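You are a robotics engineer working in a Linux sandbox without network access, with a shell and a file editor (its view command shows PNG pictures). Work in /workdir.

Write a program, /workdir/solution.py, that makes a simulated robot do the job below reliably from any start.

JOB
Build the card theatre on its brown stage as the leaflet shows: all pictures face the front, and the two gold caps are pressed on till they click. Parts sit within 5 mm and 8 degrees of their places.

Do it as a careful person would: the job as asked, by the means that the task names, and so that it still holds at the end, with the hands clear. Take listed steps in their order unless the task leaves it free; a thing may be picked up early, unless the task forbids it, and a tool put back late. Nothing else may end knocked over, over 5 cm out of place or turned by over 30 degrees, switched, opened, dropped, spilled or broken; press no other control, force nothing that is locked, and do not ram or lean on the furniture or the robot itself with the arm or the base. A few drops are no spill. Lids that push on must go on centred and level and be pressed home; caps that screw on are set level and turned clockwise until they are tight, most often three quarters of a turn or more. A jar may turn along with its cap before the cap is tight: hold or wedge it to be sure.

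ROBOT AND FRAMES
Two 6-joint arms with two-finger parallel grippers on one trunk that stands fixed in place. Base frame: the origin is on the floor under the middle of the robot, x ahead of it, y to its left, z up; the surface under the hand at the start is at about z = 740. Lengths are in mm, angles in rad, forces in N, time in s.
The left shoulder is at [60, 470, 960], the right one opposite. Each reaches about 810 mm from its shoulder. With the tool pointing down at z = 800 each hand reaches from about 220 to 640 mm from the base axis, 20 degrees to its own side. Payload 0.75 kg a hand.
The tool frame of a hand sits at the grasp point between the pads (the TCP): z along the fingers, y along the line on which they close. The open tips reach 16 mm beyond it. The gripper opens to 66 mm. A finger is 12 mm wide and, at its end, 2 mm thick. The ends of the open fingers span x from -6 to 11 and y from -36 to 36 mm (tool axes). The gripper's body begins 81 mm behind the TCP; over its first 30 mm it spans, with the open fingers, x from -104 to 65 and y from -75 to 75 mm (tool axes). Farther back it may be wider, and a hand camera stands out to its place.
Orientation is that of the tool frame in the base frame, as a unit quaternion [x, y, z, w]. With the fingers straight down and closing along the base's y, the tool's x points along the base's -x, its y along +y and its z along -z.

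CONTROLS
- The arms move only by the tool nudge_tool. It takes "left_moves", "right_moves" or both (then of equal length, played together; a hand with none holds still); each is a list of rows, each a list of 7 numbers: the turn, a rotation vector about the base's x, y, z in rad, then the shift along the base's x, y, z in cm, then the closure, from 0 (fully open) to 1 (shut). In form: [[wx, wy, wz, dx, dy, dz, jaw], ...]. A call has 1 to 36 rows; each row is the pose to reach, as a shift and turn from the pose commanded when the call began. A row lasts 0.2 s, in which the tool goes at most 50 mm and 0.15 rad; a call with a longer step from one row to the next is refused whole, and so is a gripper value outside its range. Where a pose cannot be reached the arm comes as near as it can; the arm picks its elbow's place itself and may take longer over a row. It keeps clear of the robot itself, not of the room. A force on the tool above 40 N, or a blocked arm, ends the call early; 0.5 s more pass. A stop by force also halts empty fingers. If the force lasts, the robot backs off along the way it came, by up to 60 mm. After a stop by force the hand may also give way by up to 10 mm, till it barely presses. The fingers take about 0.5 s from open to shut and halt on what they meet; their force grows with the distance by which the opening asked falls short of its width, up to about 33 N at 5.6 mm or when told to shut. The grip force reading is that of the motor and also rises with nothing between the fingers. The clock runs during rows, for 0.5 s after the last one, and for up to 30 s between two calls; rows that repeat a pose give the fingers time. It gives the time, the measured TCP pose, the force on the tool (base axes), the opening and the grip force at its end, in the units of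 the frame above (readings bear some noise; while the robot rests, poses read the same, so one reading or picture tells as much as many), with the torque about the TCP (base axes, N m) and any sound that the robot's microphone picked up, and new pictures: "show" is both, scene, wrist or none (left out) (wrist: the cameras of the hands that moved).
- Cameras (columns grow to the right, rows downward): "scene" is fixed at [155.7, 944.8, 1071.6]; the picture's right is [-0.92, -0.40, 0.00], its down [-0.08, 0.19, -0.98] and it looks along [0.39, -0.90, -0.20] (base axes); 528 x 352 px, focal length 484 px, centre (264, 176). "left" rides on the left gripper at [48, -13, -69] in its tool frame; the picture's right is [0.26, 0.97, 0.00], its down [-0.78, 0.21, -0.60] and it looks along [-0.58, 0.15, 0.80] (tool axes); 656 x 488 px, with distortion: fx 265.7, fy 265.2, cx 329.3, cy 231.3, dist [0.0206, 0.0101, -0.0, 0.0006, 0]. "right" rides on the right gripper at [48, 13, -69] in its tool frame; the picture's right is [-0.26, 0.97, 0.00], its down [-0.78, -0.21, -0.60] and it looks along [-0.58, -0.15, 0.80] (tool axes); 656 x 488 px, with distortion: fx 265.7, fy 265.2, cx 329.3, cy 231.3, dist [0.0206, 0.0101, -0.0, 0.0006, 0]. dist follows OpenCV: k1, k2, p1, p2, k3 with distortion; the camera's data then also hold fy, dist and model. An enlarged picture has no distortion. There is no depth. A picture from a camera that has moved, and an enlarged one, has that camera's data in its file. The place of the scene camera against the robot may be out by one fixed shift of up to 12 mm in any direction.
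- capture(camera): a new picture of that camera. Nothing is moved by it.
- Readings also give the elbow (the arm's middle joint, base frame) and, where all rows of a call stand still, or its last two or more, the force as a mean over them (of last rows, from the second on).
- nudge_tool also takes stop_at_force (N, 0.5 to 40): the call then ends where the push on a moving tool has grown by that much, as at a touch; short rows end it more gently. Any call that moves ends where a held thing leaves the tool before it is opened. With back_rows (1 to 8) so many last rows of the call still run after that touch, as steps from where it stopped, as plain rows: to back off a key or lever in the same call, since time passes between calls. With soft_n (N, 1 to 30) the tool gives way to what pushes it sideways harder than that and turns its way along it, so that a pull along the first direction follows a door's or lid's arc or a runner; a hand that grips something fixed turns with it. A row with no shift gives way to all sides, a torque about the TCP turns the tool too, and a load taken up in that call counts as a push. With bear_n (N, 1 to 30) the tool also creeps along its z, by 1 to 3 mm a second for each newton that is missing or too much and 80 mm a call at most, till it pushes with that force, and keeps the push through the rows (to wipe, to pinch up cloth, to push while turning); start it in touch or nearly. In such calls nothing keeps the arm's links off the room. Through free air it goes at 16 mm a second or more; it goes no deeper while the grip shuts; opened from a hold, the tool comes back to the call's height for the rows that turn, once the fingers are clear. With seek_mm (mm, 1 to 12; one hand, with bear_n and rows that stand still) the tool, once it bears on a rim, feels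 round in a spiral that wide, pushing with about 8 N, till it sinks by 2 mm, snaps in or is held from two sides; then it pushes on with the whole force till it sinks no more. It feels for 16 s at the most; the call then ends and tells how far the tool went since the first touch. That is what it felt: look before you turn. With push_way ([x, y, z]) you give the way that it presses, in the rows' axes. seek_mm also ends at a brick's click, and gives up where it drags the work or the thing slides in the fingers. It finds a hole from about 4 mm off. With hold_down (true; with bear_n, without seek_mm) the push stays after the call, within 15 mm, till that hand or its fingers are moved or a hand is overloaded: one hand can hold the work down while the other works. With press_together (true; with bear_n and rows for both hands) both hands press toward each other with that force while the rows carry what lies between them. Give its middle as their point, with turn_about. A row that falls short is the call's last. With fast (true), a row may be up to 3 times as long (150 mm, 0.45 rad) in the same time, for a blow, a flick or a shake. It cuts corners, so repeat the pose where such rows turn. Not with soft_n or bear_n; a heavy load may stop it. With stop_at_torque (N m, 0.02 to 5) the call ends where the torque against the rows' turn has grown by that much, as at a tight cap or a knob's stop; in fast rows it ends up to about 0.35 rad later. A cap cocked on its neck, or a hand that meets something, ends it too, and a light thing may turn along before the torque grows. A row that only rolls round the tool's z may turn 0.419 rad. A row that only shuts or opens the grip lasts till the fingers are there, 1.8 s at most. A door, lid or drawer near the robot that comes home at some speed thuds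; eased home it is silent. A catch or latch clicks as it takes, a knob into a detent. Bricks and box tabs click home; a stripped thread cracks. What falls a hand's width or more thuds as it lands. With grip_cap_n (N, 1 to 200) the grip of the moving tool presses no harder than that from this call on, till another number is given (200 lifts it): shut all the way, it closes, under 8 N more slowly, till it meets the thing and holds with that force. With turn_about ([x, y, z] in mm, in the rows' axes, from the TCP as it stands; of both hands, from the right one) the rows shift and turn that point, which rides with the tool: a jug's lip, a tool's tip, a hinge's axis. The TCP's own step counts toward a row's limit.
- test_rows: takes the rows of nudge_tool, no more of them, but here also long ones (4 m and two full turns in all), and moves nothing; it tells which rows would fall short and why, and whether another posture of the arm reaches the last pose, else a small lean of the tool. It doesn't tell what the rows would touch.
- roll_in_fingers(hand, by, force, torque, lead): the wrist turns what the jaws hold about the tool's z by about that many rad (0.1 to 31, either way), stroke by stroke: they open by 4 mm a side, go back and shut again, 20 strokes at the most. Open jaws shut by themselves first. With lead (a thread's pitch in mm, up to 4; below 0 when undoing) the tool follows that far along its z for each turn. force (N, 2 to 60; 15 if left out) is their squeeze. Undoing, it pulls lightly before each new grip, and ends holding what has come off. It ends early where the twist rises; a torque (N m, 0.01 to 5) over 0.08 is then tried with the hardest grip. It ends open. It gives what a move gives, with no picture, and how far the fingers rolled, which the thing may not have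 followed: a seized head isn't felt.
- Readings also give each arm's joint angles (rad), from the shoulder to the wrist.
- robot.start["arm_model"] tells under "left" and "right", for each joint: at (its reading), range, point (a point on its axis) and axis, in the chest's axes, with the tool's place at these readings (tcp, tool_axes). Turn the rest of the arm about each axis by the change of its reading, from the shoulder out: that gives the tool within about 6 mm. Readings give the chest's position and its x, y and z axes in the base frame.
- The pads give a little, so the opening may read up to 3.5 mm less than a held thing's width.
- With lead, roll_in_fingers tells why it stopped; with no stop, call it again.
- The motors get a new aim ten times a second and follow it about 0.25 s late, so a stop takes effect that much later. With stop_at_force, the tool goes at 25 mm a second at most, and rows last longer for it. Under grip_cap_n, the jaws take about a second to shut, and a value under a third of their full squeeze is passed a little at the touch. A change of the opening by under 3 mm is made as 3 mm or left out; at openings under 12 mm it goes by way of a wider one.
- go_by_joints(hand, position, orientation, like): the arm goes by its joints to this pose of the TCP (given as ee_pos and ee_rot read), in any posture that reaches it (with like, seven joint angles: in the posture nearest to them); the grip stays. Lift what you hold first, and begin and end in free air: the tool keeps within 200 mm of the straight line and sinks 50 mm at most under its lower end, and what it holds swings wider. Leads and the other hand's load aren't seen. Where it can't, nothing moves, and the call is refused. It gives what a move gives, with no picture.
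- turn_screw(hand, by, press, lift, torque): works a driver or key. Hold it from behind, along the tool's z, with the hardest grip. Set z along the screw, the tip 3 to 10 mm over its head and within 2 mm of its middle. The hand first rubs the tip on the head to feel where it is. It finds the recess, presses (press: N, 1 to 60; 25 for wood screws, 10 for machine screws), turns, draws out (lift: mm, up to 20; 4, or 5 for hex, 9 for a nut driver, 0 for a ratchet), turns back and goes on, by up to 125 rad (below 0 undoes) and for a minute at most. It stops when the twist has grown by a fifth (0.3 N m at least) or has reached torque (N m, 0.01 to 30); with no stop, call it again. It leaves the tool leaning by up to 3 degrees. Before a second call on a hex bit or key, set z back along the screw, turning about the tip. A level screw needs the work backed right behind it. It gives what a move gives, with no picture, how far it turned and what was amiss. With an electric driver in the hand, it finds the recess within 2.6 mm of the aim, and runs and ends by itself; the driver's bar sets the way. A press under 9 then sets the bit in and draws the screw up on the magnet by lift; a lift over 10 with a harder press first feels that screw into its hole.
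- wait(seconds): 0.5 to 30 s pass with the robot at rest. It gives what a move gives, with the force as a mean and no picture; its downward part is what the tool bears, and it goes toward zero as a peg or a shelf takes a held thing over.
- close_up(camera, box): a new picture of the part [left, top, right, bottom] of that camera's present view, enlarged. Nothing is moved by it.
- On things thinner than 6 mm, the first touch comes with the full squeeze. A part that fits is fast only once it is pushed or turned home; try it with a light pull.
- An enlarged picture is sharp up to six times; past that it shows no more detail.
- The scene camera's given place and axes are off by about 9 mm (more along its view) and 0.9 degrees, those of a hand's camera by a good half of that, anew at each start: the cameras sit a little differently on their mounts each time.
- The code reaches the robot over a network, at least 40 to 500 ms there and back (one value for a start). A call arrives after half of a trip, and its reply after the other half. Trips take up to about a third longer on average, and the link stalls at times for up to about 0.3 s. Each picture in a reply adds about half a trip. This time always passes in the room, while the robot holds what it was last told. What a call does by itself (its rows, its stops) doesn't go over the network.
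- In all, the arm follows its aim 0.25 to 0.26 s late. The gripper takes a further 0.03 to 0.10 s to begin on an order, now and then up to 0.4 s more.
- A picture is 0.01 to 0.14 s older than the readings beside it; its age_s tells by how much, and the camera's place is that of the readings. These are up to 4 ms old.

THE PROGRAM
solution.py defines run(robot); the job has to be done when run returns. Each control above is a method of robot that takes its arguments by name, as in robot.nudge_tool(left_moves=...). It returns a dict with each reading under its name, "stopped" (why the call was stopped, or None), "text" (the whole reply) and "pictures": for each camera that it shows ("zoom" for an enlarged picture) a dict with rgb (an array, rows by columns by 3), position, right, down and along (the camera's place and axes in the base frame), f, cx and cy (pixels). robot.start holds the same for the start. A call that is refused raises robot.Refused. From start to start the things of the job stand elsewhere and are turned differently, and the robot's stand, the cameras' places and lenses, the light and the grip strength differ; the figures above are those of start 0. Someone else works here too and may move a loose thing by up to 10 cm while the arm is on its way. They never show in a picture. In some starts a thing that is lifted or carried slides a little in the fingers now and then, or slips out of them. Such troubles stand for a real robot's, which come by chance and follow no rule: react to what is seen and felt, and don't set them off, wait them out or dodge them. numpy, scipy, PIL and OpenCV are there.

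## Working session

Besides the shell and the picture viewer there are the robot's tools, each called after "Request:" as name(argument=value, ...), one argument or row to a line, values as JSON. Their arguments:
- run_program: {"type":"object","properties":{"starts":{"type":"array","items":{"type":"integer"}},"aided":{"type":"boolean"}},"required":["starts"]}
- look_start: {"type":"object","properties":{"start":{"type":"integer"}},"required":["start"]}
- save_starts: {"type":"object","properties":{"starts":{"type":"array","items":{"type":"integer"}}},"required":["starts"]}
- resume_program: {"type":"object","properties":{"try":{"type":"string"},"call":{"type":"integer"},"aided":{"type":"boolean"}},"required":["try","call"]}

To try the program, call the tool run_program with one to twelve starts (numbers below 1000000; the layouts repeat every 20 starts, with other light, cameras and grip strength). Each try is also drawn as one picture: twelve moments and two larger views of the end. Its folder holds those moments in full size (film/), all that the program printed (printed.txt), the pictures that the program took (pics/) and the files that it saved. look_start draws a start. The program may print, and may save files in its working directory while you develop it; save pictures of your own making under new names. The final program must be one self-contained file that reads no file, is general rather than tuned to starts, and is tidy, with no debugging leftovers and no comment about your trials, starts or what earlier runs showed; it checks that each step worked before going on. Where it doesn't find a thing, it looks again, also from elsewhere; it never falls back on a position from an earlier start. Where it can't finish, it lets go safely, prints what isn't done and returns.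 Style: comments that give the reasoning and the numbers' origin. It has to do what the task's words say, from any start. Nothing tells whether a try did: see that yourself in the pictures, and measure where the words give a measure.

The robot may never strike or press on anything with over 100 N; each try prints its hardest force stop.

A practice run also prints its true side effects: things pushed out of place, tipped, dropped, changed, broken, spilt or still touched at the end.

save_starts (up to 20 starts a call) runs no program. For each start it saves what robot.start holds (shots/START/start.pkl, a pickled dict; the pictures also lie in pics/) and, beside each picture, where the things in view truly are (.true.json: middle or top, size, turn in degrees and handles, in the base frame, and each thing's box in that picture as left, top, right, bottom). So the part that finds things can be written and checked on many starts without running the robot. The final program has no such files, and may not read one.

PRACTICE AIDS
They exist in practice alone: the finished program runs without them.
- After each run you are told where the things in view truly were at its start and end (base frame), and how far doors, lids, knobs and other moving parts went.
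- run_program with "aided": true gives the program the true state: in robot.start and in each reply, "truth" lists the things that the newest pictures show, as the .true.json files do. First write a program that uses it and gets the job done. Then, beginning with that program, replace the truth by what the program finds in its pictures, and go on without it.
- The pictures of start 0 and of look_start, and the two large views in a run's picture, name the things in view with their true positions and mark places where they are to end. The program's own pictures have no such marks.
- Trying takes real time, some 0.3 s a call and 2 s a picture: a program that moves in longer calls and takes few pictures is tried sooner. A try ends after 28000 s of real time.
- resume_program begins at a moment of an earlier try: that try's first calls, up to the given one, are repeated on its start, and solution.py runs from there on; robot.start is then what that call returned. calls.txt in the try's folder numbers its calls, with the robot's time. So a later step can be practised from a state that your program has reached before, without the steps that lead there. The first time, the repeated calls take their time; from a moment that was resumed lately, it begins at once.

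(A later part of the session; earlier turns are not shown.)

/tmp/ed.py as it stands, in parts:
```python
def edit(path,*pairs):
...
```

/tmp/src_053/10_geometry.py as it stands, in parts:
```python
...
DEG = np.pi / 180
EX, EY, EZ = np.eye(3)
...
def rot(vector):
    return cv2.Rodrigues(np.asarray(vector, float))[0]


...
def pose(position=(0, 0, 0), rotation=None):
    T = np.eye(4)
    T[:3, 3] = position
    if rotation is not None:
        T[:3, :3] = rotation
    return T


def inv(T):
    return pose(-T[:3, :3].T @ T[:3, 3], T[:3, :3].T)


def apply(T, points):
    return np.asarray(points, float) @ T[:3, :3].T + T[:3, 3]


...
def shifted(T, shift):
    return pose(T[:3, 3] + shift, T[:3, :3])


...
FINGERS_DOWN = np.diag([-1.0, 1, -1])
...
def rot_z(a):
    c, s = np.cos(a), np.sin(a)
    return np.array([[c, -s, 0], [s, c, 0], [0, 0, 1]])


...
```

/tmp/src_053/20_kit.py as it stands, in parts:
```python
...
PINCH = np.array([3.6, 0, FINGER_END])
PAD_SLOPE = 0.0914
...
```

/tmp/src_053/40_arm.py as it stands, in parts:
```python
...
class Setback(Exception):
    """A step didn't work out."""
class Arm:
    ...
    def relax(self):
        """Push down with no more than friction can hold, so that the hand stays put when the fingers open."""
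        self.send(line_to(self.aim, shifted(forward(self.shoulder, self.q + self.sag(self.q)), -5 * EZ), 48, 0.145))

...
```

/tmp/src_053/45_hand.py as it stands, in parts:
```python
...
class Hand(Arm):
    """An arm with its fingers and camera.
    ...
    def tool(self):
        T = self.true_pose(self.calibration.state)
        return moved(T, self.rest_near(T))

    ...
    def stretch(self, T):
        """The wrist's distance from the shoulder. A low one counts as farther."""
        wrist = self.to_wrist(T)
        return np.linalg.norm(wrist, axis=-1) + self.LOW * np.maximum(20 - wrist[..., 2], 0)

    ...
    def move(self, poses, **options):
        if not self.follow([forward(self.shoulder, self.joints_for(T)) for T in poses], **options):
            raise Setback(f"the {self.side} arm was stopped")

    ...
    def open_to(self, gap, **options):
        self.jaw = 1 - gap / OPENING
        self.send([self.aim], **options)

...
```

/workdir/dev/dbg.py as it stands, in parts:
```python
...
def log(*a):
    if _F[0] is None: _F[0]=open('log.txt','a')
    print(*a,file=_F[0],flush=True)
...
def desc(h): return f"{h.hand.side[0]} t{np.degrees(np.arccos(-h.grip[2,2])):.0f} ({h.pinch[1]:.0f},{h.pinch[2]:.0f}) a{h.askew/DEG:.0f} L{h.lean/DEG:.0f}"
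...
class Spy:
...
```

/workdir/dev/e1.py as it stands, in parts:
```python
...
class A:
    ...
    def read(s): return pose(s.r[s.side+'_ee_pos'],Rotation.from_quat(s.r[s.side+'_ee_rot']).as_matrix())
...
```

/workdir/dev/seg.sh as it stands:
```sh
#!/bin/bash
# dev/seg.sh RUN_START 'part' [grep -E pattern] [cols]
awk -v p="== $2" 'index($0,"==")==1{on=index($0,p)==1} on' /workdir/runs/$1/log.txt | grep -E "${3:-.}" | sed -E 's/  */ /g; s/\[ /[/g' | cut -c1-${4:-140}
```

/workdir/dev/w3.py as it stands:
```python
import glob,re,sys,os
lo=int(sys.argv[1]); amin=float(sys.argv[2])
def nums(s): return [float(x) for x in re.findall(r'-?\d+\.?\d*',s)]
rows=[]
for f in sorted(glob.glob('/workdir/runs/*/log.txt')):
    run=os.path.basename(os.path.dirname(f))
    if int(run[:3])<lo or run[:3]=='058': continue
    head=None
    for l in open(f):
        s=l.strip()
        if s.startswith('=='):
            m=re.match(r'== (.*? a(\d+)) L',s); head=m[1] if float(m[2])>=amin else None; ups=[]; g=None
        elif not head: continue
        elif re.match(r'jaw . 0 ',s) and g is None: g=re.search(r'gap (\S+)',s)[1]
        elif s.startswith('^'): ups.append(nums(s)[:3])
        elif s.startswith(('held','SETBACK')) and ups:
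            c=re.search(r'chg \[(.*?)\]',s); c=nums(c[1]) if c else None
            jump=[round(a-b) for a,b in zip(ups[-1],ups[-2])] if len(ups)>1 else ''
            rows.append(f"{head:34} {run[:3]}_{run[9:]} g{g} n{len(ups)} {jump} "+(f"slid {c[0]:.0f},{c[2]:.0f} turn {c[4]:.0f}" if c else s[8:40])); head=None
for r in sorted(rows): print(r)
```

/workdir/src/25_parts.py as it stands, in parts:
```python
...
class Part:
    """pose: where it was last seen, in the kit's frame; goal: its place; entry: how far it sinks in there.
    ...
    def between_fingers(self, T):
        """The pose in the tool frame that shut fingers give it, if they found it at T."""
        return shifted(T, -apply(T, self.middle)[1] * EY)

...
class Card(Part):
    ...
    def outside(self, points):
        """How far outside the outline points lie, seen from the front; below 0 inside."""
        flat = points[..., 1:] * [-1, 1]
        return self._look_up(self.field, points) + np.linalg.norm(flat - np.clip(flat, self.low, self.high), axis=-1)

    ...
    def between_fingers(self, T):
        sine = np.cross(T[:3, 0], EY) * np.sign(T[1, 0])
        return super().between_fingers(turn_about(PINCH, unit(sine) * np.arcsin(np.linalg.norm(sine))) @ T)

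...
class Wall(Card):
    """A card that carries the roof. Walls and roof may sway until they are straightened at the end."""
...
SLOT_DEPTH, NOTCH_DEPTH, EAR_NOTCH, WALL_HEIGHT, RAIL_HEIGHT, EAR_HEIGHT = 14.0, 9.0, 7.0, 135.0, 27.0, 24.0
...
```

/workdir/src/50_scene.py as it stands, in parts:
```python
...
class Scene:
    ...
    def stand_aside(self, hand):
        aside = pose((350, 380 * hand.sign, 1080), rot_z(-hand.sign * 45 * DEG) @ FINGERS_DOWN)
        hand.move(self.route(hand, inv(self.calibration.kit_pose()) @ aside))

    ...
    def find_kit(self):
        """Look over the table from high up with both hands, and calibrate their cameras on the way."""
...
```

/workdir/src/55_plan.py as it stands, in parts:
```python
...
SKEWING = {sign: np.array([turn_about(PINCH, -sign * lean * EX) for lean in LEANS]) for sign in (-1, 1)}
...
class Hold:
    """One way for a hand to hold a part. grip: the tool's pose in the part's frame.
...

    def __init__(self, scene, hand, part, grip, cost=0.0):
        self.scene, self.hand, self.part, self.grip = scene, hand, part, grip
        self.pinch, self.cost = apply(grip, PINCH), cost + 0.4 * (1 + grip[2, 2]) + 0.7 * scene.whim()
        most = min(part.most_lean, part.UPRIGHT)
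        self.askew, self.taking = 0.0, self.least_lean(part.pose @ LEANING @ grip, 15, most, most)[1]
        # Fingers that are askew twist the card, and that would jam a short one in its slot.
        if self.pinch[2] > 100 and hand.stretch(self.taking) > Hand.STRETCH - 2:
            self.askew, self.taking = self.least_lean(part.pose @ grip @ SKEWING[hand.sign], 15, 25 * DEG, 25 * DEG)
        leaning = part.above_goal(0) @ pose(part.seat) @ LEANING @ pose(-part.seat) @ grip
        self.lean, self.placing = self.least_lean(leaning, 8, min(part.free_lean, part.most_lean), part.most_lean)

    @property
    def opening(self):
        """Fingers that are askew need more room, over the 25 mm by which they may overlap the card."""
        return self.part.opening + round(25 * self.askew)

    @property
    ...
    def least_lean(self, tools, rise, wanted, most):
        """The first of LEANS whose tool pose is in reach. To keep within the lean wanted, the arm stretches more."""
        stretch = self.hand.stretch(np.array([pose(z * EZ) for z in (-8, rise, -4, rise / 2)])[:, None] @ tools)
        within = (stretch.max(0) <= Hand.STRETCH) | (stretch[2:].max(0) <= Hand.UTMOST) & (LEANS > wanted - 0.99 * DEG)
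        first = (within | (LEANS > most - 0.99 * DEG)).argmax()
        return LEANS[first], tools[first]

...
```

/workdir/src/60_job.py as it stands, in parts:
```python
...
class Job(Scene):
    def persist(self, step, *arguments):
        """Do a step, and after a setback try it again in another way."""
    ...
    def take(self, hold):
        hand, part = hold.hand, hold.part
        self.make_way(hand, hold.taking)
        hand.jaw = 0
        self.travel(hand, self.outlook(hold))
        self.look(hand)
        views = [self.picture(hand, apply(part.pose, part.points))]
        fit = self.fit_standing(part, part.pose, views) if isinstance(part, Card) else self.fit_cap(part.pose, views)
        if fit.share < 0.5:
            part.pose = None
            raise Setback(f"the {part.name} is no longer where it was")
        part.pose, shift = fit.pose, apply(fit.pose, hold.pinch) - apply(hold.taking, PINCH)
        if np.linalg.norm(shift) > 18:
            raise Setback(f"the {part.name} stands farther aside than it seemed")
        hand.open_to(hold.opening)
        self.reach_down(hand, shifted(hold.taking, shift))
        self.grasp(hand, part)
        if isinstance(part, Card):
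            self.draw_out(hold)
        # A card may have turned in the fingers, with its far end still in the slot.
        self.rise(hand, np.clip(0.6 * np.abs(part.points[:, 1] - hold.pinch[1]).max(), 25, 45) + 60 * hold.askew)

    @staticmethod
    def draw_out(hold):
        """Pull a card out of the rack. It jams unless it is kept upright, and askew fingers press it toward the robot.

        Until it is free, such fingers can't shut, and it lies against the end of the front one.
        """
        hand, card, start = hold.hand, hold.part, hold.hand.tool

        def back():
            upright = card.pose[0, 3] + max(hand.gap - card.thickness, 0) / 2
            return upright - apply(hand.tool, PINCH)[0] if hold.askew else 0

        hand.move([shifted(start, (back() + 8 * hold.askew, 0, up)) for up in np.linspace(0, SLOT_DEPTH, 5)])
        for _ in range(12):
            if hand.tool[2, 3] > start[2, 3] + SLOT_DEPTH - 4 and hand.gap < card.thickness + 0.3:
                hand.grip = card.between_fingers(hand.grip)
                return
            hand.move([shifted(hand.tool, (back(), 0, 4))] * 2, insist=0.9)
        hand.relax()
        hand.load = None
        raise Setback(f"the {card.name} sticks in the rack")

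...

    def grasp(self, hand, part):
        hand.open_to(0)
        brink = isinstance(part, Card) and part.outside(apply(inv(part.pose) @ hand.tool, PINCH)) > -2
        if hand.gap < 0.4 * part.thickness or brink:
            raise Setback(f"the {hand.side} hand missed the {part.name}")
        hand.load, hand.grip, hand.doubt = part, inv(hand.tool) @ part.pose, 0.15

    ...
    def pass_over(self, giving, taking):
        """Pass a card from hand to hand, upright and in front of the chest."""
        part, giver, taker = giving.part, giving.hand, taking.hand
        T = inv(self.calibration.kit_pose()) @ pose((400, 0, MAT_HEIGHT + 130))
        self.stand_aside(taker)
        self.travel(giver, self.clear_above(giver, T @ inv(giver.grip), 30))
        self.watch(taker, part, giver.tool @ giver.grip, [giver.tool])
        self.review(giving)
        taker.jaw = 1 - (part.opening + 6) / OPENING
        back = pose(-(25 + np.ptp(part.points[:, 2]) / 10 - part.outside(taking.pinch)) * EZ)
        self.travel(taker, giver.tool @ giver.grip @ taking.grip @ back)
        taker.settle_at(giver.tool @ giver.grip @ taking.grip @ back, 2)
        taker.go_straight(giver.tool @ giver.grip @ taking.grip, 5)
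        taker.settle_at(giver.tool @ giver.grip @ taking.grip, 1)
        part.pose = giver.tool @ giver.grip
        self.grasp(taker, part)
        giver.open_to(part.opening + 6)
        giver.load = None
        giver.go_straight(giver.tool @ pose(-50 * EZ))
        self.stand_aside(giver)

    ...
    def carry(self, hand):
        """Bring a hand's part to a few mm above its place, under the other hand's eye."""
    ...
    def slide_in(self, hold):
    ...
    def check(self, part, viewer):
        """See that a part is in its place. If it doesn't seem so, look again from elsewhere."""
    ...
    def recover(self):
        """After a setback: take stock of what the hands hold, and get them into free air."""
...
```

```bash
cd /workdir && cp -r src /tmp/src_059 && python3 - <<'EOF'
exec(open('/workdir/dev/ed.py').read())
edit('src/55_plan.py',
("""        if self.pinch[2] > 100 and hand.stretch(self.taking) > Hand.STRETCH - 2:
            self.askew, self.taking = self.least_lean(part.pose @ grip @ SKEWING[hand.sign], 15, 25 * DEG, 25 * DEG)
""","""        if self.pinch[2] > 100 and hand.stretch(self.taking) > Hand.STRETCH - 2:
            skewing = pose(part.pose[:3, 3]) @ grip @ SKEWING[hand.sign]
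            askew, self.taking = self.least_lean(skewing, 20, 30 * DEG, 30 * DEG)
            self.askew = max(askew, DEG)
"""),
('''        """Fingers that are askew need more room, over the 25 mm by which they may overlap the card."""
        return self.part.opening + round(25 * self.askew)
''','''        """Fingers that are askew are aimed at the upright card, and have to take it in wherever it has swayed to."""
        return self.part.opening + round(2 * Wall.SWAY + 12 * self.askew if self.askew else 0)
'''))
edit('src/60_job.py',
("""        part.pose, shift = fit.pose, apply(fit.pose, hold.pinch) - apply(hold.taking, PINCH)
""","""        part.pose = pose(fit.pose[:3, 3]) if hold.askew else fit.pose
        shift = apply(part.pose, hold.pinch) - apply(hold.taking, PINCH)
"""),
("""        self.grasp(hand, part)
        if isinstance(part, Card):
            self.draw_out""","""        self.grasp(hold)
        if isinstance(part, Card):
            self.draw_out"""),
("""    def grasp(self, hand, part):
        hand.open_to(0)
        brink = isinstance(part, Card) and part.outside(apply(inv(part.pose) @ hand.tool, PINCH)) > -2
        if hand.gap < 0.4 * part.thickness or brink:
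""","""    @staticmethod
    def grasp(hold):
        hand, part = hold.hand, hold.part
        hand.open_to(0)
        slipped = hold.askew and apply(inv(part.pose) @ hand.tool, PINCH)[2] > hold.pinch[2] + 6
        if hand.gap < 0.4 * part.thickness or slipped:
"""),
("self.grasp(taker, part)","self.grasp(taking)"))
EOF
cat > dev/e24.py <<'EOF'
# bench: take the walls with given grips and put them back
def G(sign,t,y,z):
    R = rot(-sign * t*DEG * EX) @ rot_z(-sign * 90 * DEG) @ FINGERS_DOWN
    return pose(np.array([0,sign*y,z]) - R @ PINCH, R)
def run(robot):
    job=Job(Spy(robot)); job.find_kit(); job.persist(job.find_cards)
    GR=[(32,55,119),(16,45,119),(40,50,119),(24,25,119)]
    k=int(abs(robot.start['left_ee_pos'][0]*10))%4; GR=GR[k:]+GR[:k]
    for p in job.parts[11:13]:
        hand=next(h for h in job.hands if h.sign*p.pose[1,3]>0); home=pose(p.pose[:3,3])
        try:
            for g in GR:
                p.goal=home; p.on_stage=inv(job.stage)@home; p.built=False
                h=Hold(job,hand,p,G(hand.sign,*g)); log('==',p.name,desc(h),f'c{_CALLS[0]} t{_NOW[0]:.0f} real{time.time()-_T0:.0f}')
                job.take(h); job.slide_in(job.carry(hand)); job.check(p,hand.other)
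        except Exception:
            log(traceback.format_exc()[-400:]); job.recover()
            if hand.load: hand.open_to(30); hand.load=None
            p.pose=None
        p.built=False
        for h in job.hands: job.stand_aside(h)
EOF
dev/build.sh dev/dbg.py dev/trace.py dev/e24.py
```

```text
2294 solution.py
```

Request:
run_program(
  starts=[83,82,72,62],
)

```text
start 83: the program ran to its end; ended at 429 s after 270 calls; force stops 1, the hardest at 40 N; side effects: none; picture: runs/062_start83/film.png
truly, at the start (base frame, mm): blue waves card middle [490.0, 352.0, 775.0], turned -90.0 degrees; teal waves card middle [490.0, -177.0, 779.0], turned -90.0 degrees; duck figure middle [490.0, 239.0, 790.0], turned -90.0 degrees; frog figure middle [490.0, -257.0, 787.0], turned -90.0 degrees; boat figure middle [490.0, -317.0, 797.0], turned -90.0 degrees; reeds card middle [545.0, 247.0, 800.0], turned -90.0 degrees; reeds card middle [545.0, -177.0, 800.0], turned -90.0 degrees; blossom tree middle [543.0, 347.0, 808.0], turned -90.0 degrees; autumn tree middle [543.0, -277.0, 808.0], turned -90.0 degrees; backdrop middle [708.0, 307.0, 827.0], turned -90.0 degrees; curtain arch middle [713.0, -237.0, 827.0], turned -90.0 degrees; roof rail middle [600.0, 307.0, 773.0], turned -90.0 degrees; roof rail middle [600.0, -237.0, 773.0], turned -90.0 degrees; purple bunting card middle [655.0, 307.0, 779.0], turned -90.0 degrees; cream bunting card middle [655.0, -237.0, 779.0], turned -90.0 degrees; footlight cap middle [475.0, 119.0, 765.0], turned -90.0 degrees
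truly, at the end (base frame, mm): blue waves card middle [490.0, 352.0, 775.0], turned -90.0 degrees; teal waves card middle [490.0, -177.0, 779.0], turned -90.0 degrees; duck figure middle [490.0, 239.0, 790.0], turned -90.0 degrees; frog figure middle [490.0, -257.0, 787.0], turned -90.0 degrees; boat figure middle [490.0, -317.0, 797.0], turned -90.0 degrees; reeds card middle [545.0, 247.0, 800.0], turned -90.0 degrees; reeds card middle [545.0, -177.0, 800.0], turned -90.0 degrees; blossom tree middle [545.0, 347.0, 808.0], turned -90.0 degrees; autumn tree middle [545.0, -277.0, 808.0], turned -90.0 degrees; backdrop middle [707.0, 307.0, 827.0], turned -90.0 degrees; curtain arch middle [676.0, -234.0, 792.0], turned -95.0 degrees; roof rail middle [600.0, 307.0, 773.0], turned -90.0 degrees; roof rail middle [600.0, -237.0, 773.0], turned -90.0 degrees; purple bunting card middle [655.0, 307.0, 779.0], turned -90.0 degrees; cream bunting card middle [656.0, -237.0, 779.0], turned -90.0 degrees; footlight cap middle [475.0, 119.0, 765.0], turned -90.0 degrees

start 82: the program ran to its end; ended at 156 s after 137 calls; force stops 0; side effects: none; picture: runs/062_start82/film.png
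truly, at the start (base frame, mm): blue waves card middle [490.0, 252.0, 775.0], turned -90.0 degrees; teal waves card middle [490.0, -277.0, 779.0], turned -90.0 degrees; duck figure middle [490.0, 140.0, 790.0], turned -90.0 degrees; frog figure middle [490.0, -357.0, 787.0], turned -90.0 degrees; boat figure middle [490.0, -417.0, 797.0], turned -90.0 degrees; reeds card middle [545.0, 147.0, 800.0], turned -90.0 degrees; reeds card middle [545.0, -277.0, 800.0], turned -90.0 degrees; blossom tree middle [543.0, 247.0, 808.0], turned -90.0 degrees; autumn tree middle [544.0, -377.0, 808.0], turned -90.0 degrees; backdrop middle [708.0, 207.0, 827.0], turned -90.0 degrees; curtain arch middle [713.0, -337.0, 827.0], turned -90.0 degrees; roof rail middle [600.0, 207.0, 773.0], turned -90.0 degrees; roof rail middle [600.0, -337.0, 773.0], turned -90.0 degrees; purple bunting card middle [655.0, 207.0, 779.0], turned -90.0 degrees; cream bunting card middle [655.0, -337.0, 779.0], turned -90.0 degrees; footlight cap middle [460.0, 27.0, 765.0], turned 95.0 degrees
truly, at the end (base frame, mm): blue waves card middle [490.0, 252.0, 775.0], turned -90.0 degrees; teal waves card middle [490.0, -277.0, 779.0], turned -90.0 degrees; duck figure middle [490.0, 140.0, 790.0], turned -90.0 degrees; frog figure middle [490.0, -357.0, 787.0], turned -90.0 degrees; boat figure middle [490.0, -417.0, 797.0], turned -90.0 degrees; reeds card middle [545.0, 147.0, 800.0], turned -90.0 degrees; reeds card middle [545.0, -277.0, 800.0], turned -90.0 degrees; blossom tree middle [543.0, 247.0, 808.0], turned -90.0 degrees; autumn tree middle [544.0, -377.0, 808.0], turned -90.0 degrees; backdrop middle [693.0, 208.0, 835.0], turned -90.0 degrees; curtain arch middle [713.0, -337.0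, 827.0], turned -90.0 degrees; roof rail middle [600.0, 207.0, 773.0], turned -90.0 degrees; roof rail middle [600.0, -337.0, 773.0], turned -90.0 degrees; purple bunting card middle [655.0, 207.0, 779.0], turned -90.0 degrees; cream bunting card middle [655.0, -337.0, 779.0], turned -90.0 degrees; footlight cap middle [460.0, 27.0, 765.0], turned 95.0 degrees

start 72: the program ran to its end; ended at 245 s after 173 calls; force stops 0; side effects: none; picture: runs/062_start72/film.png
truly, at the start (base frame, mm): blue waves card middle [490.0, 352.0, 775.0], turned -90.0 degrees; teal waves card middle [490.0, -177.0, 779.0], turned -90.0 degrees; duck figure middle [490.0, 239.0, 790.0], turned -90.0 degrees; frog figure middle [490.0, -257.0, 787.0], turned -90.0 degrees; boat figure middle [490.0, -317.0, 797.0], turned -90.0 degrees; reeds card middle [545.0, 247.0, 800.0], turned -90.0 degrees; reeds card middle [545.0, -177.0, 800.0], turned -90.0 degrees; blossom tree middle [543.0, 347.0, 808.0], turned -90.0 degrees; autumn tree middle [543.0, -277.0, 808.0], turned -90.0 degrees; backdrop middle [708.0, 307.0, 827.0], turned -90.0 degrees; curtain arch middle [713.0, -237.0, 827.0], turned -90.0 degrees; roof rail middle [600.0, 307.0, 773.0], turned -90.0 degrees; roof rail middle [600.0, -237.0, 773.0], turned -90.0 degrees; purple bunting card middle [655.0, 307.0, 779.0], turned -90.0 degrees; cream bunting card middle [655.0, -237.0, 779.0], turned -90.0 degrees; footlight cap middle [460.0, 75.0, 765.0], turned -153.0 degrees
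truly, at the end (base frame, mm): blue waves card middle [490.0, 352.0, 775.0], turned -90.0 degrees; teal waves card middle [490.0, -177.0, 779.0], turned -90.0 degrees; duck figure middle [490.0, 239.0, 790.0], turned -90.0 degrees; frog figure middle [490.0, -257.0, 787.0], turned -90.0 degrees; boat figure middle [490.0, -317.0, 797.0], turned -90.0 degrees; reeds card middle [545.0, 247.0, 800.0], turned -90.0 degrees; reeds card middle [545.0, -177.0, 800.0], turned -90.0 degrees; blossom tree middle [543.0, 347.0, 808.0], turned -90.0 degrees; autumn tree middle [543.0, -277.0, 808.0], turned -90.0 degrees; backdrop middle [632.0, 313.0, 795.0], turned -89.0 degrees; curtain arch middle [694.0, -237.0, 835.0], turned -90.0 degrees; roof rail middle [600.0, -237.0, 773.0], turned -90.0 degrees; purple bunting card middle [654.0, 307.0, 779.0], turned -90.0 degrees; cream bunting card middle [655.0, -237.0, 779.0], turned -90.0 degrees; footlight cap middle [460.0, 75.0, 765.0], turned -153.0 degrees; footlight cap middle [475.0, -49.0, 765.0], turned -90.0 degrees

start 62: the program ran to its end; ended at 196 s after 170 calls; force stops 0; side effects: none; picture: runs/062_start62/film.png
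truly, at the start (base frame, mm): blue waves card middle [490.0, 252.0, 775.0], turned -90.0 degrees; teal waves card middle [490.0, -277.0, 779.0], turned -90.0 degrees; duck figure middle [490.0, 139.0, 790.0], turned -90.0 degrees; boat figure middle [490.0, -417.0, 797.0], turned -90.0 degrees; reeds card middle [545.0, 147.0, 800.0], turned -90.0 degrees; reeds card middle [545.0, -277.0, 800.0], turned -90.0 degrees; blossom tree middle [543.0, 247.0, 808.0], turned -90.0 degrees; autumn tree middle [543.0, -377.0, 808.0], turned -90.0 degrees; backdrop middle [708.0, 207.0, 827.0], turned -90.0 degrees; curtain arch middle [713.0, -337.0, 827.0], turned -90.0 degrees; roof rail middle [600.0, 207.0, 773.0], turned -90.0 degrees; roof rail middle [600.0, -337.0, 773.0], turned -90.0 degrees; purple bunting card middle [655.0, 207.0, 779.0], turned -90.0 degrees; cream bunting card middle [655.0, -337.0, 779.0], turned -90.0 degrees; footlight cap middle [460.0, 27.0, 765.0], turned 95.0 degrees; footlight cap middle [475.0, -138.0, 765.0], turned 69.0 degrees
truly, at the end (base frame, mm): blue waves card middle [490.0, 252.0, 775.0], turned -90.0 degrees; teal waves card middle [490.0, -277.0, 779.0], turned -90.0 degrees; duck figure middle [490.0, 139.0, 790.0], turned -90.0 degrees; frog figure middle [490.0, -357.0, 787.0], turned -90.0 degrees; boat figure middle [490.0, -417.0, 797.0], turned -90.0 degrees; reeds card middle [545.0, 147.0, 800.0], turned -90.0 degrees; reeds card middle [545.0, -277.0, 800.0], turned -90.0 degrees; blossom tree middle [543.0, 247.0, 808.0], turned -90.0 degrees; autumn tree middle [543.0, -377.0, 808.0], turned -90.0 degrees; backdrop middle [697.0, 207.0, 835.0], turned -90.0 degrees; curtain arch middle [707.0, -336.0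, 827.0], turned -90.0 degrees; roof rail middle [600.0, 207.0, 773.0], turned -90.0 degrees; roof rail middle [600.0, -337.0, 773.0], turned -90.0 degrees; purple bunting card middle [655.0, 207.0, 779.0], turned -90.0 degrees; cream bunting card middle [655.0, -337.0, 779.0], turned -90.0 degrees; footlight cap middle [460.0, 27.0, 765.0], turned 95.0 degrees
```

```bash
cd /workdir && python3 dev/w3.py 62 0; for r in runs/062_*; do echo $r; grep -E '^==|SETB|Error|!!' $r/log.txt | cut -c1-150; done
```

```text
arch r t16 (-45,119) a23           062_72 g5.9 n3 [4, -4, 9] slid 1,-1 turn -1
arch r t24 (-25,119) a21           062_83 g6.3 n9 [-2, 0, 12] slid 1,-0 turn -1
arch r t32 (-55,119) a17           062_83 g4.9 n9 [-3, 6, 9] the right arm was stopped c260 m
arch r t32 (-55,119) a19           062_72 g5.9 n3 [-2, -3, 4] slid 0,-0 turn -1
arch r t32 (-55,119) a20           062_62 g6.6 n13 [0, 0, 0] the arch sticks in the rack c160
arch r t40 (-50,119) a16           062_83 g5.0 n1  slid 1,-1 turn 0
arch r t40 (-50,119) a20           062_82 g7.0 n13 [-1, 0, 0] the arch sticks in the rack c127
backdrop l t16 (45,119) a25        062_62 g6.0 n3 [4, 2, 14] slid -0,0 turn -0
backdrop l t24 (25,119) a19        062_83 g5.3 n13 [0, 0, 0] the backdrop sticks in the rack 
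backdrop l t32 (55,119) a19        062_62 g6.3 n2 [6, 4, 7] slid 4,-2 turn 0
backdrop l t32 (55,119) a19        062_72 g5.5 n5 [5, 4, 9] there is no view of the backdrop
backdrop l t40 (50,119) a18        062_82 g6.5 n8 [2, 3, 8] slid 4,-2 turn 0
backdrop l t40 (50,119) a18        062_83 g5.6 n2 [4, 0, 12] slid -2,1 turn 0
runs/062_start62
== backdrop l t32 (55,119) a19 L14 c29 t26 real51
== backdrop l t16 (45,119) a25 L16 c68 t78 real111
SETBACK the backdrop isn't in its place c127 check < run < <module> < _run_code < _run_module_as_main
== arch r t32 (-55,119) a20 L14 c137 t155 real196
SETBACK the arch sticks in the rack c160 draw_out < take < run < <module> < _run_code < _run_module_as_main
runs/062_start72
== backdrop l t32 (55,119) a19 L14 c29 t31 real56
SETBACK there is no view of the backdrop c48 viewpoint < watch < carry < run < <module> < _run_code < _run_module_as_main
== arch r t32 (-55,119) a19 L13 c58 t85 real104
== arch r t16 (-45,119) a23 L15 c109 t157 real189
SETBACK the arch isn't in its place c163 check < run < <module> < _run_code < _run_module_as_main
runs/062_start82
== backdrop l t40 (50,119) a18 L13 c36 t32 real54
SETBACK the backdrop isn't in its place c93 check < run < <module> < _run_code < _run_module_as_main
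== arch r t40 (-50,119) a20 L15 c103 t114 real148
SETBACK the arch sticks in the rack c127 draw_out < take < run < <module> < _run_code < _run_module_as_main
runs/062_start83
== backdrop l t40 (50,119) a18 L14 c29 t32 real58
== backdrop l t24 (25,119) a19 L14 c102 t153 real202
SETBACK the backdrop sticks in the rack c128 draw_out < take < run < <module> < _run_code < _run_module_as_main
== arch r t40 (-50,119) a16 L12 c138 t214 real268
== arch r t24 (-25,119) a21 L14 c178 t282 real353
== arch r t32 (-55,119) a17 L12 c237 t374 real468
    !! c260 410.1 stopped in row 2 (right hand): the force on the tool passed its limit at 40 N (the readings are from after the stop); the commanded 
SETBACK the right arm was stopped c260 move < go_straight < rise < take < run < <module> < _run_code < _run_module_as_main
```

```bash
cd /workdir && dev/seg.sh 062_start62 arch '==|stand|jaw . 0|\^|held' 110 | head -17; dev/seg.sh 062_start83 'backdrop l t24' '==|stand|jaw . 0|\^|held' 110 | head -17;  dev/seg.sh 062_start83 'arch r t32' '==|stand|jaw . 0|\^|held' 110 | head -14
```

```text
== arch r t32 (-55,119) a20 L14 c137 t155 real196
 stand arch #32 582 0.94 [-0.7 0.4 -0.7 0.3 -0.4 0.4]
 jaw r 0 [-0.7 -0.1 -0.3 -0.2 -0.1 0.7] c146 t168 gap 6.6 F [-2.8, -1.1, 4.7]
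 ^ [0.1 -52.8 124.7] g5.7 s597 [-8 0 -6]
 ^ [0.5 -51.8 130.2] g5.7 s599 [-15 0 0]
 ^ [-0.2 -51. 131.4] g5.4 s601 [-22 0 -1]
 ^ [1.7 -49.9 133.7] g5.4 s604 [-4 0 0]
 ^ [1.4 -49.3 134.8] g5.4 s605 [-4 0 1]
 ^ [-1. -51.7 125.7] g4.5 s605 [2 0 2]
 ^ [-1.5 -52.3 122.3] g4.5 s604 [-2 0 0]
 ^ [-2.8 -52.6 122. ] g4.2 s604 [2 0 3]
 ^ [-3.2 -52.7 121.7] g4.2 s604 [6 0 0]
 ^ [-3.4 -52.8 121.7] g4.2 s604 [9 -1 1]
 ^ [-6.2 -51.4 121. ] g3.9 s605 [-14 0 -3]
 ^ [-6.4 -54.2 120.2] g3.9 s603 [-3 -1 3]
 ^ [-6.2 -54. 120.4] g3.9 s604 [-13 0 -1]
 ~~~~~~~~^^^
== backdrop l t24 (25,119) a19 L14 c102 t153 real202
 stand backdrop #38 396 0.94 [0.7 0. 0.5 0. -0.3 0.4]
 jaw l 0 [-2.6 0.2 -0.6 0.2 0.5 -0.7] c114 t174 gap 5.3 F [-5.3, 2.0, 4.5]
 ^ [-2.8 23.9 109.5] g4.9 s602 [-22 3 -3]
 ^ [-4.5 22.5 111.3] g4.3 s602 [-22 2 -3]
 ^ [-6. 21.8 112. ] g3.6 s603 [-20 2 -3]
 ^ [-8.2 21.3 111.4] g2.9 s603 [-19 2 -4]
 ^ [-9. 21.8 111.2] g2.7 s603 [-12 0 -5]
 ^ [-9.8 21.7 110.9] g2.5 s603 [-5 0 -1]
 ^ [-11.2 21.8 111.3] g2.1 s604 [-16 1 -4]
 ^ [-10.9 22.1 111.3] g2.1 s604 [-2 0 1]
 ^ [-11.1 22.8 110.9] g2.1 s603 [12 -1 4]
 ^ [-13.1 23. 110.7] g1.8 s604 [-11 0 -1]
 ^ [-13.9 23.3 110.8] g1.5 s604 [-12 0 -2]
 ^ [-12.9 23.5 111.3] g1.7 s604 [2 -1 2]
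 ^ [-12.7 24. 110.9] g1.8 s603 [12 -2 5]
 ~~~~~~~~^^^
== arch r t32 (-55,119) a17 L12 c237 t374 real468
 stand arch #55 629 0.98 [0.4 1.5 -0.1 -0.1 0. -0.1]
 jaw r 0 [-2.2 0.3 -0. -0. 0.7 0.5] c250 t396 gap 4.9 F [-9.0, -1.7, 2.3]
 ^ [-1.6 -52.7 117.7] g4.2 s600 [-7 -1 -1]
 ^ [-2.2 -51.4 119.3] g3.6 s603 [-18 -2 -1]
 ^ [-1.8 -51.4 118.4] g3.6 s603 [13 0 3]
 ^ [-2.7 -50. 123.3] g3.1 s603 [-16 -2 -3]
 ^ [-3.3 -49.5 121. ] g3.2 s603 [15 1 0]
 ^ [-6.4 -42.3 130.1] g2.8 s604 [-23 0 -5]
 ^ [-4.7 -42.4 135.5] g2.8 s604 [-11 0 -1]
 ^ [-9.9 -34.5 140.9] g2.4 s604 [-10 2 -2]
 ^ [-12.6 -28.6 149.8] g2.1 s604 [-34 0 -4]
 ~~~~~~~~~~~~~~~~^^^^^^^^^^^^^^^^^^^^^^^^^^^^^^^^^^^^^^^^^^^^
 ~~~~~~~~~^^^^^^^^^^^^^^^^^^^^^^^^^^^^^^^^^^^^^
```

```bash
cd /workdir && dev/seg.sh 062_start62 'backdrop l t16' '>|jaw|held|BUILT' 130 | tail -16; echo;  dev/seg.sh 062_start62 'backdrop l t32' '>|jaw|held|BUILT' 130 | tail -9; echo; dev/seg.sh 059_start63 'backdrop' '>|jaw|held|BUILT' 130 | tail -9; grep -n "RACKS\b" src/20_kit.py | head -3;  grep -n "RACK_TOP\|STAGE_TOP" src/20_kit.py | head -3
```

```text
 > lower [-1.1 0.1 -1.5] g1.5 [5 0 7] 
 > creep [0.2 -0.5 -3.1] g1.5 [-16 5 -1] 
 held #28 648 0.90 chg [1.1 0.2 0.6 0.2 -0.3 -0.3] off [0.6 -0.4 -3.6 0.3 -0.4 -3. ] rot [-0.2 -16.1 -0.1] c108 t122 gap 1.5 F [-1
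 > relax [2.6 -0.8 -4.1] g1.5 [13 -4 5] 
 > open_t [-31.9 45.3 109.2] g66.0 [-1 0 -2] 
 jaw l 66 [-0.5 0.3 -2.7 0.1 0.1 0. ] c110 t126 gap 66.0 F [-1.2, -0.4, -2.0]
 > go_str [-31.9 46.1 119.7] g66.0 [15 -4 -2] 
 BUILT backdrop #29 698 0.87 [-1.2 -1.8 9.7 -0.1 -10.6 -0.1] c113
 jaw r 66.0 [-0.2 -1.1 0.3 -0.1 -0.1 -0.1] c116 t135 gap 66.0 F [8.4, 15.3, -0.2]
 BUILT backdrop #30 749 0.92 [-0.6 -1. 9.6 0.1 -11.8 0.3] c120
 jaw r 66.0 [-0.3 0.1 -0.1 0.1 0.1 0. ] c123 t141 gap 66.0 F [7.3, 10.5, -0.9]
 BUILT backdrop #31 682 0.89 [-0.9 -0.1 8.8 0. -10.1 0.2] c127
SETBACK the backdrop isn't in its place c127 check < run < <module> < _run_code < _run_module_as_main
<run_path>.Setback: the backdrop isn't in its place
 jaw l 66.0 [-0. 0. 0.1 -0. -0. 0. ] c130 t146 gap 66.0 F [-1.3, 1.2, -3.1]
 jaw r 66.0 [0. 0. 0.2 0. -0. -0. ] c134 t150 gap 66.0 F [-0.1, 0.6, -0.2]

 held #20 783 0.91 chg [-2.9 -0.7 2.4 0.8 -0.6 0. ] off [-0.5 -0.2 7.2 0.1 -0.2 7.2] rot [0.1 -13.8 0.2] c56 t65 gap 1.5 F [-15.8,
 > lower [-0.3 -0.9 -2.4] g1.5 [4 0 5] 
 > creep [-0.2 -1. -2.9] g1.5 [-14 2 0] 
 held #22 661 0.88 chg [-0.1 -0.2 -0.2 -0.4 -0. 0.2] off [1.1 -1.3 -2.8 0.5 -1.3 -2.1] rot [-0.2 -14.7 -0.2] c63 t72 gap 1.5 F [-1
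 > relax [2.2 -2.6 -4.1] g1.5 [13 -2 3] 
 > open_t [-27.6 53.2 107.2] g66.0 [-2 0 1] 
 jaw l 66 [-0.5 0.2 -0.9 0. 0.1 -0.1] c65 t76 gap 66.0 F [-2.2, 0.3, 0.7]
 > go_str [-27.6 54.2 120.6] g66.0 [15 -2 -1] 
 BUILT backdrop #23 678 0.85 [0.4 -3.1 1. 0.1 -2.8 -0.1] c68

 held #90 673 0.88 chg [1.5 -0.2 1.6 0. 1.7 -0.4] off [-0.1 3.5 109. 2.2 3.6 104.9] rot [1.7 -20.3 0.6] c607 t878 gap 1.6 F [1.3, 
 held #92 502 0.93 chg [-0.4 -0.2 -0. 0. -0. -0.1] off [0.4 1.2 6.8 0.9 1.2 6.6] rot [0.1 -14. 0.1] c612 t886 gap 1.6 F [-16.7, 3.
 > lower [-1.8 -0.4 -5.3] g1.6 [10 -1 3] 
 held #94 463 0.93 chg [0.1 0.1 -0.1 -0.3 0.1 1. ] off [0.4 -0.2 -6. 0.2 -0.2 -5.4] rot [-0.2 -15.2 -0. ] c620 t895 gap 1.6 F [8.2
 > relax [1. -0. -6.3] g1.6 [-8 2 0] 
 > open_t [-33. 91.6 114.3] g65.9 [-14 4 2] 
 jaw l 66 [-0.6 -0.1 -0.5 -0. -0.1 -0.2] c622 t899 gap 65.9 F [-13.8, 3.7, 1.7]
 > go_str [-33.3 91.6 123.5] g65.9 [11 -1 -4] 
 BUILT backdrop #95 482 0.89 [0. -0. 0. 0. -2.8 -0. ] c625
17:RACKS = [(-124, 124, 157, 387, RACK_TOP), (-124, 124, -387, -157, RACK_TOP)]
19:BLOCKS = [STAGE, APRON] + RACKS + CLEATS
77:    for block in [STAGE, APRON] + RACKS:
10:STAGE_TOP, APRON_TOP, RACK_TOP = 18.8, 10.0, 18.0
15:STAGE = (-45, 104.4, -109.4, 109.4, STAGE_TOP)
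17:RACKS = [(-124, 124, 157, 387, RACK_TOP), (-124, 124, -387, -157, RACK_TOP)]
```

```bash
cd /workdir && python3 - <<'EOF'
exec(open('/workdir/dev/ed.py').read())
edit('src/55_plan.py',
("""            askew, self.taking = self.least_lean(skewing, 20, 30 * DEG, 30 * DEG)
            self.askew = max(askew, DEG)
""","""            degrees = max(round(self.least_lean(skewing, 20, 30 * DEG, 30 * DEG)[0] / DEG), 1)
            # A twisted card pulls at the hand, and a nearly straight arm can't be steered against that.
            degrees += 6 * (degrees * DEG > self.UNFORCED)
            self.askew, self.taking = degrees * DEG, skewing[degrees]
"""),
('''    """

    def __init__(self, scene''','''    """
    # Up to this much askew, the pads' slope and the slot's play leave the card untwisted.
    UNFORCED = PAD_SLOPE + Part.UPRIGHT

    def __init__(self, scene'''))
edit('src/60_job.py',
(("        def back():","        hand.relax()\n        hand.load = None\n        raise Setback(f\"the {card.name} sticks"),
"""        def raised(mm):
            upright = card.pose[0, 3] + max(hand.gap - card.thickness, 0) / 2
            return shifted(start, (upright - apply(start, PINCH)[0] if hold.askew else 0, 0, mm))

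        hand.move([raised(mm) for mm in np.linspace(0, SLOT_DEPTH, 5)], insist=0.9)
        for _ in range(12):
            height = hand.tool[2, 3] - start[2, 3]
            if height > SLOT_DEPTH - 4 and hand.gap < card.thickness + 0.3:
                hand.grip = card.between_fingers(hand.grip)
                return
            hand.move([raised(height + 4)] * 2, insist=0.9)
"""))
EOF
sed -n '/def draw_out/,/def outlook/p' src/60_job.py; sed -i 's/GR=\[(32,55,119),(16,45,119),(40,50,119),(24,25,119)\]/GR=[(32,55,122),(48,87,120),(16,45,122),(32,88,121)]/' dev/e24.py; dev/build.sh dev/dbg.py dev/trace.py dev/e24.py; cat dev/ed.py
```

```text
    def draw_out(hold):
        """Pull a card out of the rack. It jams unless it is kept upright, and askew fingers press it toward the robot.

        Until it is free, such fingers can't shut, and it lies against the end of the front one.
        """
        hand, card, start = hold.hand, hold.part, hold.hand.tool

        def raised(mm):
            upright = card.pose[0, 3] + max(hand.gap - card.thickness, 0) / 2
            return shifted(start, (upright - apply(start, PINCH)[0] if hold.askew else 0, 0, mm))

        hand.move([raised(mm) for mm in np.linspace(0, SLOT_DEPTH, 5)], insist=0.9)
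        for _ in range(12):
            height = hand.tool[2, 3] - start[2, 3]
            if height > SLOT_DEPTH - 4 and hand.gap < card.thickness + 0.3:
                hand.grip = card.between_fingers(hand.grip)
                return
            hand.move([raised(height + 4)] * 2, insist=0.9)
        hand.relax()
        hand.load = None
        raise Setback(f"the {card.name} sticks in the rack")

    def outlook(self, hold):
2299 solution.py
def edit(path,*pairs):
    s=open(path).read()
    for a,b in pairs:
        if isinstance(a,tuple):
            i=s.index(a[0]); j=s.index(a[1],i) if a[1] else len(s); s=s[:i]+b+s[j:]
        else:
            assert s.count(a)==1,(s.count(a),a); s=s.replace(a,b)
    open(path,'w').write(s)
```

```bash
cd /workdir && python3 - <<'EOF'
exec(open('/workdir/dev/ed.py').read())
edit('src/55_plan.py',
("if self.pinch[2] > 100 and hand.stretch(self.taking) > Hand.STRETCH - 2:",
 "if self.pinch[2] > 100 and abs(part.pose[0, 2]) < 0.1 and hand.stretch(self.taking) > Hand.STRETCH - 2:"))
edit('dev/e24.py',("home=pose(p.pose[:3,3])","home=pose(p.pose[:3,3]-1.2*EZ); p.leeway=(10,8,4)"))
EOF
dev/build.sh dev/dbg.py dev/trace.py dev/e24.py
```

```text
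2299 solution.py
```

Request:
run_program(
  starts=[83,82,72,62],
)

```text
start 83: the program ran to its end; ended at 252 s after 164 calls; force stops 0; side effects: none; picture: runs/063_start83/film.png
truly, at the start (base frame, mm): blue waves card middle [490.0, 352.0, 775.0], turned -90.0 degrees; teal waves card middle [490.0, -177.0, 779.0], turned -90.0 degrees; duck figure middle [490.0, 239.0, 790.0], turned -90.0 degrees; frog figure middle [490.0, -257.0, 787.0], turned -90.0 degrees; boat figure middle [490.0, -317.0, 797.0], turned -90.0 degrees; reeds card middle [545.0, 247.0, 800.0], turned -90.0 degrees; reeds card middle [545.0, -177.0, 800.0], turned -90.0 degrees; blossom tree middle [543.0, 347.0, 808.0], turned -90.0 degrees; autumn tree middle [543.0, -277.0, 808.0], turned -90.0 degrees; backdrop middle [708.0, 307.0, 827.0], turned -90.0 degrees; curtain arch middle [713.0, -237.0, 827.0], turned -90.0 degrees; roof rail middle [600.0, 307.0, 773.0], turned -90.0 degrees; roof rail middle [600.0, -237.0, 773.0], turned -90.0 degrees; purple bunting card middle [655.0, 307.0, 779.0], turned -90.0 degrees; cream bunting card middle [655.0, -237.0, 779.0], turned -90.0 degrees; footlight cap middle [475.0, 119.0, 765.0], turned -90.0 degrees
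truly, at the end (base frame, mm): blue waves card middle [490.0, 352.0, 775.0], turned -90.0 degrees; teal waves card middle [490.0, -177.0, 779.0], turned -90.0 degrees; duck figure middle [490.0, 239.0, 790.0], turned -90.0 degrees; frog figure middle [490.0, -257.0, 787.0], turned -90.0 degrees; boat figure middle [490.0, -317.0, 797.0], turned -90.0 degrees; reeds card middle [545.0, 247.0, 800.0], turned -90.0 degrees; reeds card middle [545.0, -177.0, 800.0], turned -90.0 degrees; blossom tree middle [543.0, 347.0, 808.0], turned -90.0 degrees; autumn tree middle [543.0, -277.0, 808.0], turned -90.0 degrees; backdrop middle [700.0, 307.0, 835.0], turned -90.0 degrees; curtain arch middle [700.0, -237.0, 835.0], turned -90.0 degrees; roof rail middle [600.0, 307.0, 773.0], turned -90.0 degrees; roof rail middle [600.0, -237.0, 773.0], turned -90.0 degrees; purple bunting card middle [655.0, 307.0, 779.0], turned -90.0 degrees; cream bunting card middle [655.0, -237.0, 779.0], turned -90.0 degrees; footlight cap middle [475.0, 119.0, 765.0], turned -90.0 degrees

start 82: the program ran to its end; ended at 158 s after 140 calls; force stops 0; side effects: none; picture: runs/063_start82/film.png
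truly, at the start (base frame, mm): blue waves card middle [490.0, 252.0, 775.0], turned -90.0 degrees; teal waves card middle [490.0, -277.0, 779.0], turned -90.0 degrees; duck figure middle [490.0, 140.0, 790.0], turned -90.0 degrees; frog figure middle [490.0, -357.0, 787.0], turned -90.0 degrees; boat figure middle [490.0, -417.0, 797.0], turned -90.0 degrees; reeds card middle [545.0, 147.0, 800.0], turned -90.0 degrees; reeds card middle [545.0, -277.0, 800.0], turned -90.0 degrees; blossom tree middle [543.0, 247.0, 808.0], turned -90.0 degrees; autumn tree middle [544.0, -377.0, 808.0], turned -90.0 degrees; backdrop middle [708.0, 207.0, 827.0], turned -90.0 degrees; curtain arch middle [713.0, -337.0, 827.0], turned -90.0 degrees; roof rail middle [600.0, 207.0, 773.0], turned -90.0 degrees; roof rail middle [600.0, -337.0, 773.0], turned -90.0 degrees; purple bunting card middle [655.0, 207.0, 779.0], turned -90.0 degrees; cream bunting card middle [655.0, -337.0, 779.0], turned -90.0 degrees; footlight cap middle [460.0, 27.0, 765.0], turned 95.0 degrees
truly, at the end (base frame, mm): blue waves card middle [490.0, 252.0, 775.0], turned -90.0 degrees; teal waves card middle [490.0, -277.0, 779.0], turned -90.0 degrees; frog figure middle [490.0, -357.0, 787.0], turned -90.0 degrees; boat figure middle [490.0, -417.0, 797.0], turned -90.0 degrees; reeds card middle [545.0, 147.0, 800.0], turned -90.0 degrees; reeds card middle [545.0, -277.0, 800.0], turned -90.0 degrees; blossom tree middle [543.0, 247.0, 808.0], turned -90.0 degrees; autumn tree middle [545.0, -377.0, 808.0], turned -90.0 degrees; backdrop middle [699.0, 208.0, 835.0], turned -90.0 degrees; curtain arch middle [612.0, -338.0, 792.0], turned -90.0 degrees; roof rail middle [600.0, 207.0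, 773.0], turned -90.0 degrees; roof rail middle [600.0, -337.0, 774.0], turned -90.0 degrees; purple bunting card middle [655.0, 207.0, 779.0], turned -90.0 degrees; cream bunting card middle [655.0, -337.0, 779.0], turned -90.0 degrees; footlight cap middle [460.0, 27.0, 765.0], turned 95.0 degrees

start 72: the program ran to its end; ended at 293 s after 207 calls; force stops 0; side effects: none; picture: runs/063_start72/film.png
truly, at the start (base frame, mm): blue waves card middle [490.0, 352.0, 775.0], turned -90.0 degrees; teal waves card middle [490.0, -177.0, 779.0], turned -90.0 degrees; duck figure middle [490.0, 239.0, 790.0], turned -90.0 degrees; frog figure middle [490.0, -257.0, 787.0], turned -90.0 degrees; boat figure middle [490.0, -317.0, 797.0], turned -90.0 degrees; reeds card middle [545.0, 247.0, 800.0], turned -90.0 degrees; reeds card middle [545.0, -177.0, 800.0], turned -90.0 degrees; blossom tree middle [543.0, 347.0, 808.0], turned -90.0 degrees; autumn tree middle [543.0, -277.0, 808.0], turned -90.0 degrees; backdrop middle [708.0, 307.0, 827.0], turned -90.0 degrees; curtain arch middle [713.0, -237.0, 827.0], turned -90.0 degrees; roof rail middle [600.0, 307.0, 773.0], turned -90.0 degrees; roof rail middle [600.0, -237.0, 773.0], turned -90.0 degrees; purple bunting card middle [655.0, 307.0, 779.0], turned -90.0 degrees; cream bunting card middle [655.0, -237.0, 779.0], turned -90.0 degrees; footlight cap middle [460.0, 75.0, 765.0], turned -153.0 degrees
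truly, at the end (base frame, mm): blue waves card middle [490.0, 352.0, 775.0], turned -90.0 degrees; teal waves card middle [490.0, -177.0, 779.0], turned -90.0 degrees; duck figure middle [490.0, 239.0, 790.0], turned -90.0 degrees; frog figure middle [490.0, -257.0, 787.0], turned -90.0 degrees; boat figure middle [490.0, -317.0, 797.0], turned -90.0 degrees; reeds card middle [545.0, 247.0, 800.0], turned -90.0 degrees; reeds card middle [545.0, -177.0, 800.0], turned -90.0 degrees; blossom tree middle [543.0, 347.0, 808.0], turned -90.0 degrees; autumn tree middle [543.0, -277.0, 808.0], turned -90.0 degrees; backdrop middle [625.0, 315.0, 794.0], turned -89.0 degrees; curtain arch middle [697.0, -237.0, 835.0], turned -90.0 degrees; roof rail middle [600.0, -237.0, 773.0], turned -90.0 degrees; purple bunting card middle [654.0, 307.0, 779.0], turned -90.0 degrees; cream bunting card middle [655.0, -237.0, 779.0], turned -90.0 degrees; footlight cap middle [460.0, 75.0, 765.0], turned -153.0 degrees; footlight cap middle [475.0, -49.0, 765.0], turned -90.0 degrees

start 62: the program ran to its end; ended at 144 s after 120 calls; force stops 0; side effects: none; picture: runs/063_start62/film.png
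truly, at the start (base frame, mm): blue waves card middle [490.0, 252.0, 775.0], turned -90.0 degrees; teal waves card middle [490.0, -277.0, 779.0], turned -90.0 degrees; duck figure middle [490.0, 139.0, 790.0], turned -90.0 degrees; boat figure middle [490.0, -417.0, 797.0], turned -90.0 degrees; reeds card middle [545.0, 147.0, 800.0], turned -90.0 degrees; reeds card middle [545.0, -277.0, 800.0], turned -90.0 degrees; blossom tree middle [543.0, 247.0, 808.0], turned -90.0 degrees; autumn tree middle [543.0, -377.0, 808.0], turned -90.0 degrees; backdrop middle [708.0, 207.0, 827.0], turned -90.0 degrees; curtain arch middle [713.0, -337.0, 827.0], turned -90.0 degrees; roof rail middle [600.0, 207.0, 773.0], turned -90.0 degrees; roof rail middle [600.0, -337.0, 773.0], turned -90.0 degrees; purple bunting card middle [655.0, 207.0, 779.0], turned -90.0 degrees; cream bunting card middle [655.0, -337.0, 779.0], turned -90.0 degrees; footlight cap middle [460.0, 27.0, 765.0], turned 95.0 degrees; footlight cap middle [475.0, -138.0, 765.0], turned 69.0 degrees
truly, at the end (base frame, mm): blue waves card middle [490.0, 252.0, 775.0], turned -90.0 degrees; teal waves card middle [490.0, -277.0, 779.0], turned -90.0 degrees; duck figure middle [490.0, 139.0, 790.0], turned -90.0 degrees; frog figure middle [490.0, -357.0, 787.0], turned -90.0 degrees; boat figure middle [490.0, -417.0, 797.0], turned -90.0 degrees; reeds card middle [545.0, 147.0, 800.0], turned -90.0 degrees; reeds card middle [545.0, -277.0, 800.0], turned -90.0 degrees; blossom tree middle [543.0, 247.0, 808.0], turned -90.0 degrees; autumn tree middle [543.0, -377.0, 808.0], turned -90.0 degrees; backdrop middle [693.0, 208.0, 835.0], turned -90.0 degrees; curtain arch middle [622.0, -329.0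, 793.0], turned -90.0 degrees; roof rail middle [600.0, 207.0, 773.0], turned -90.0 degrees; roof rail middle [600.0, -337.0, 774.0], turned -90.0 degrees; purple bunting card middle [655.0, 207.0, 779.0], turned -90.0 degrees; cream bunting card middle [655.0, -337.0, 779.0], turned -90.0 degrees; footlight cap middle [460.0, 27.0, 765.0], turned 95.0 degrees
```

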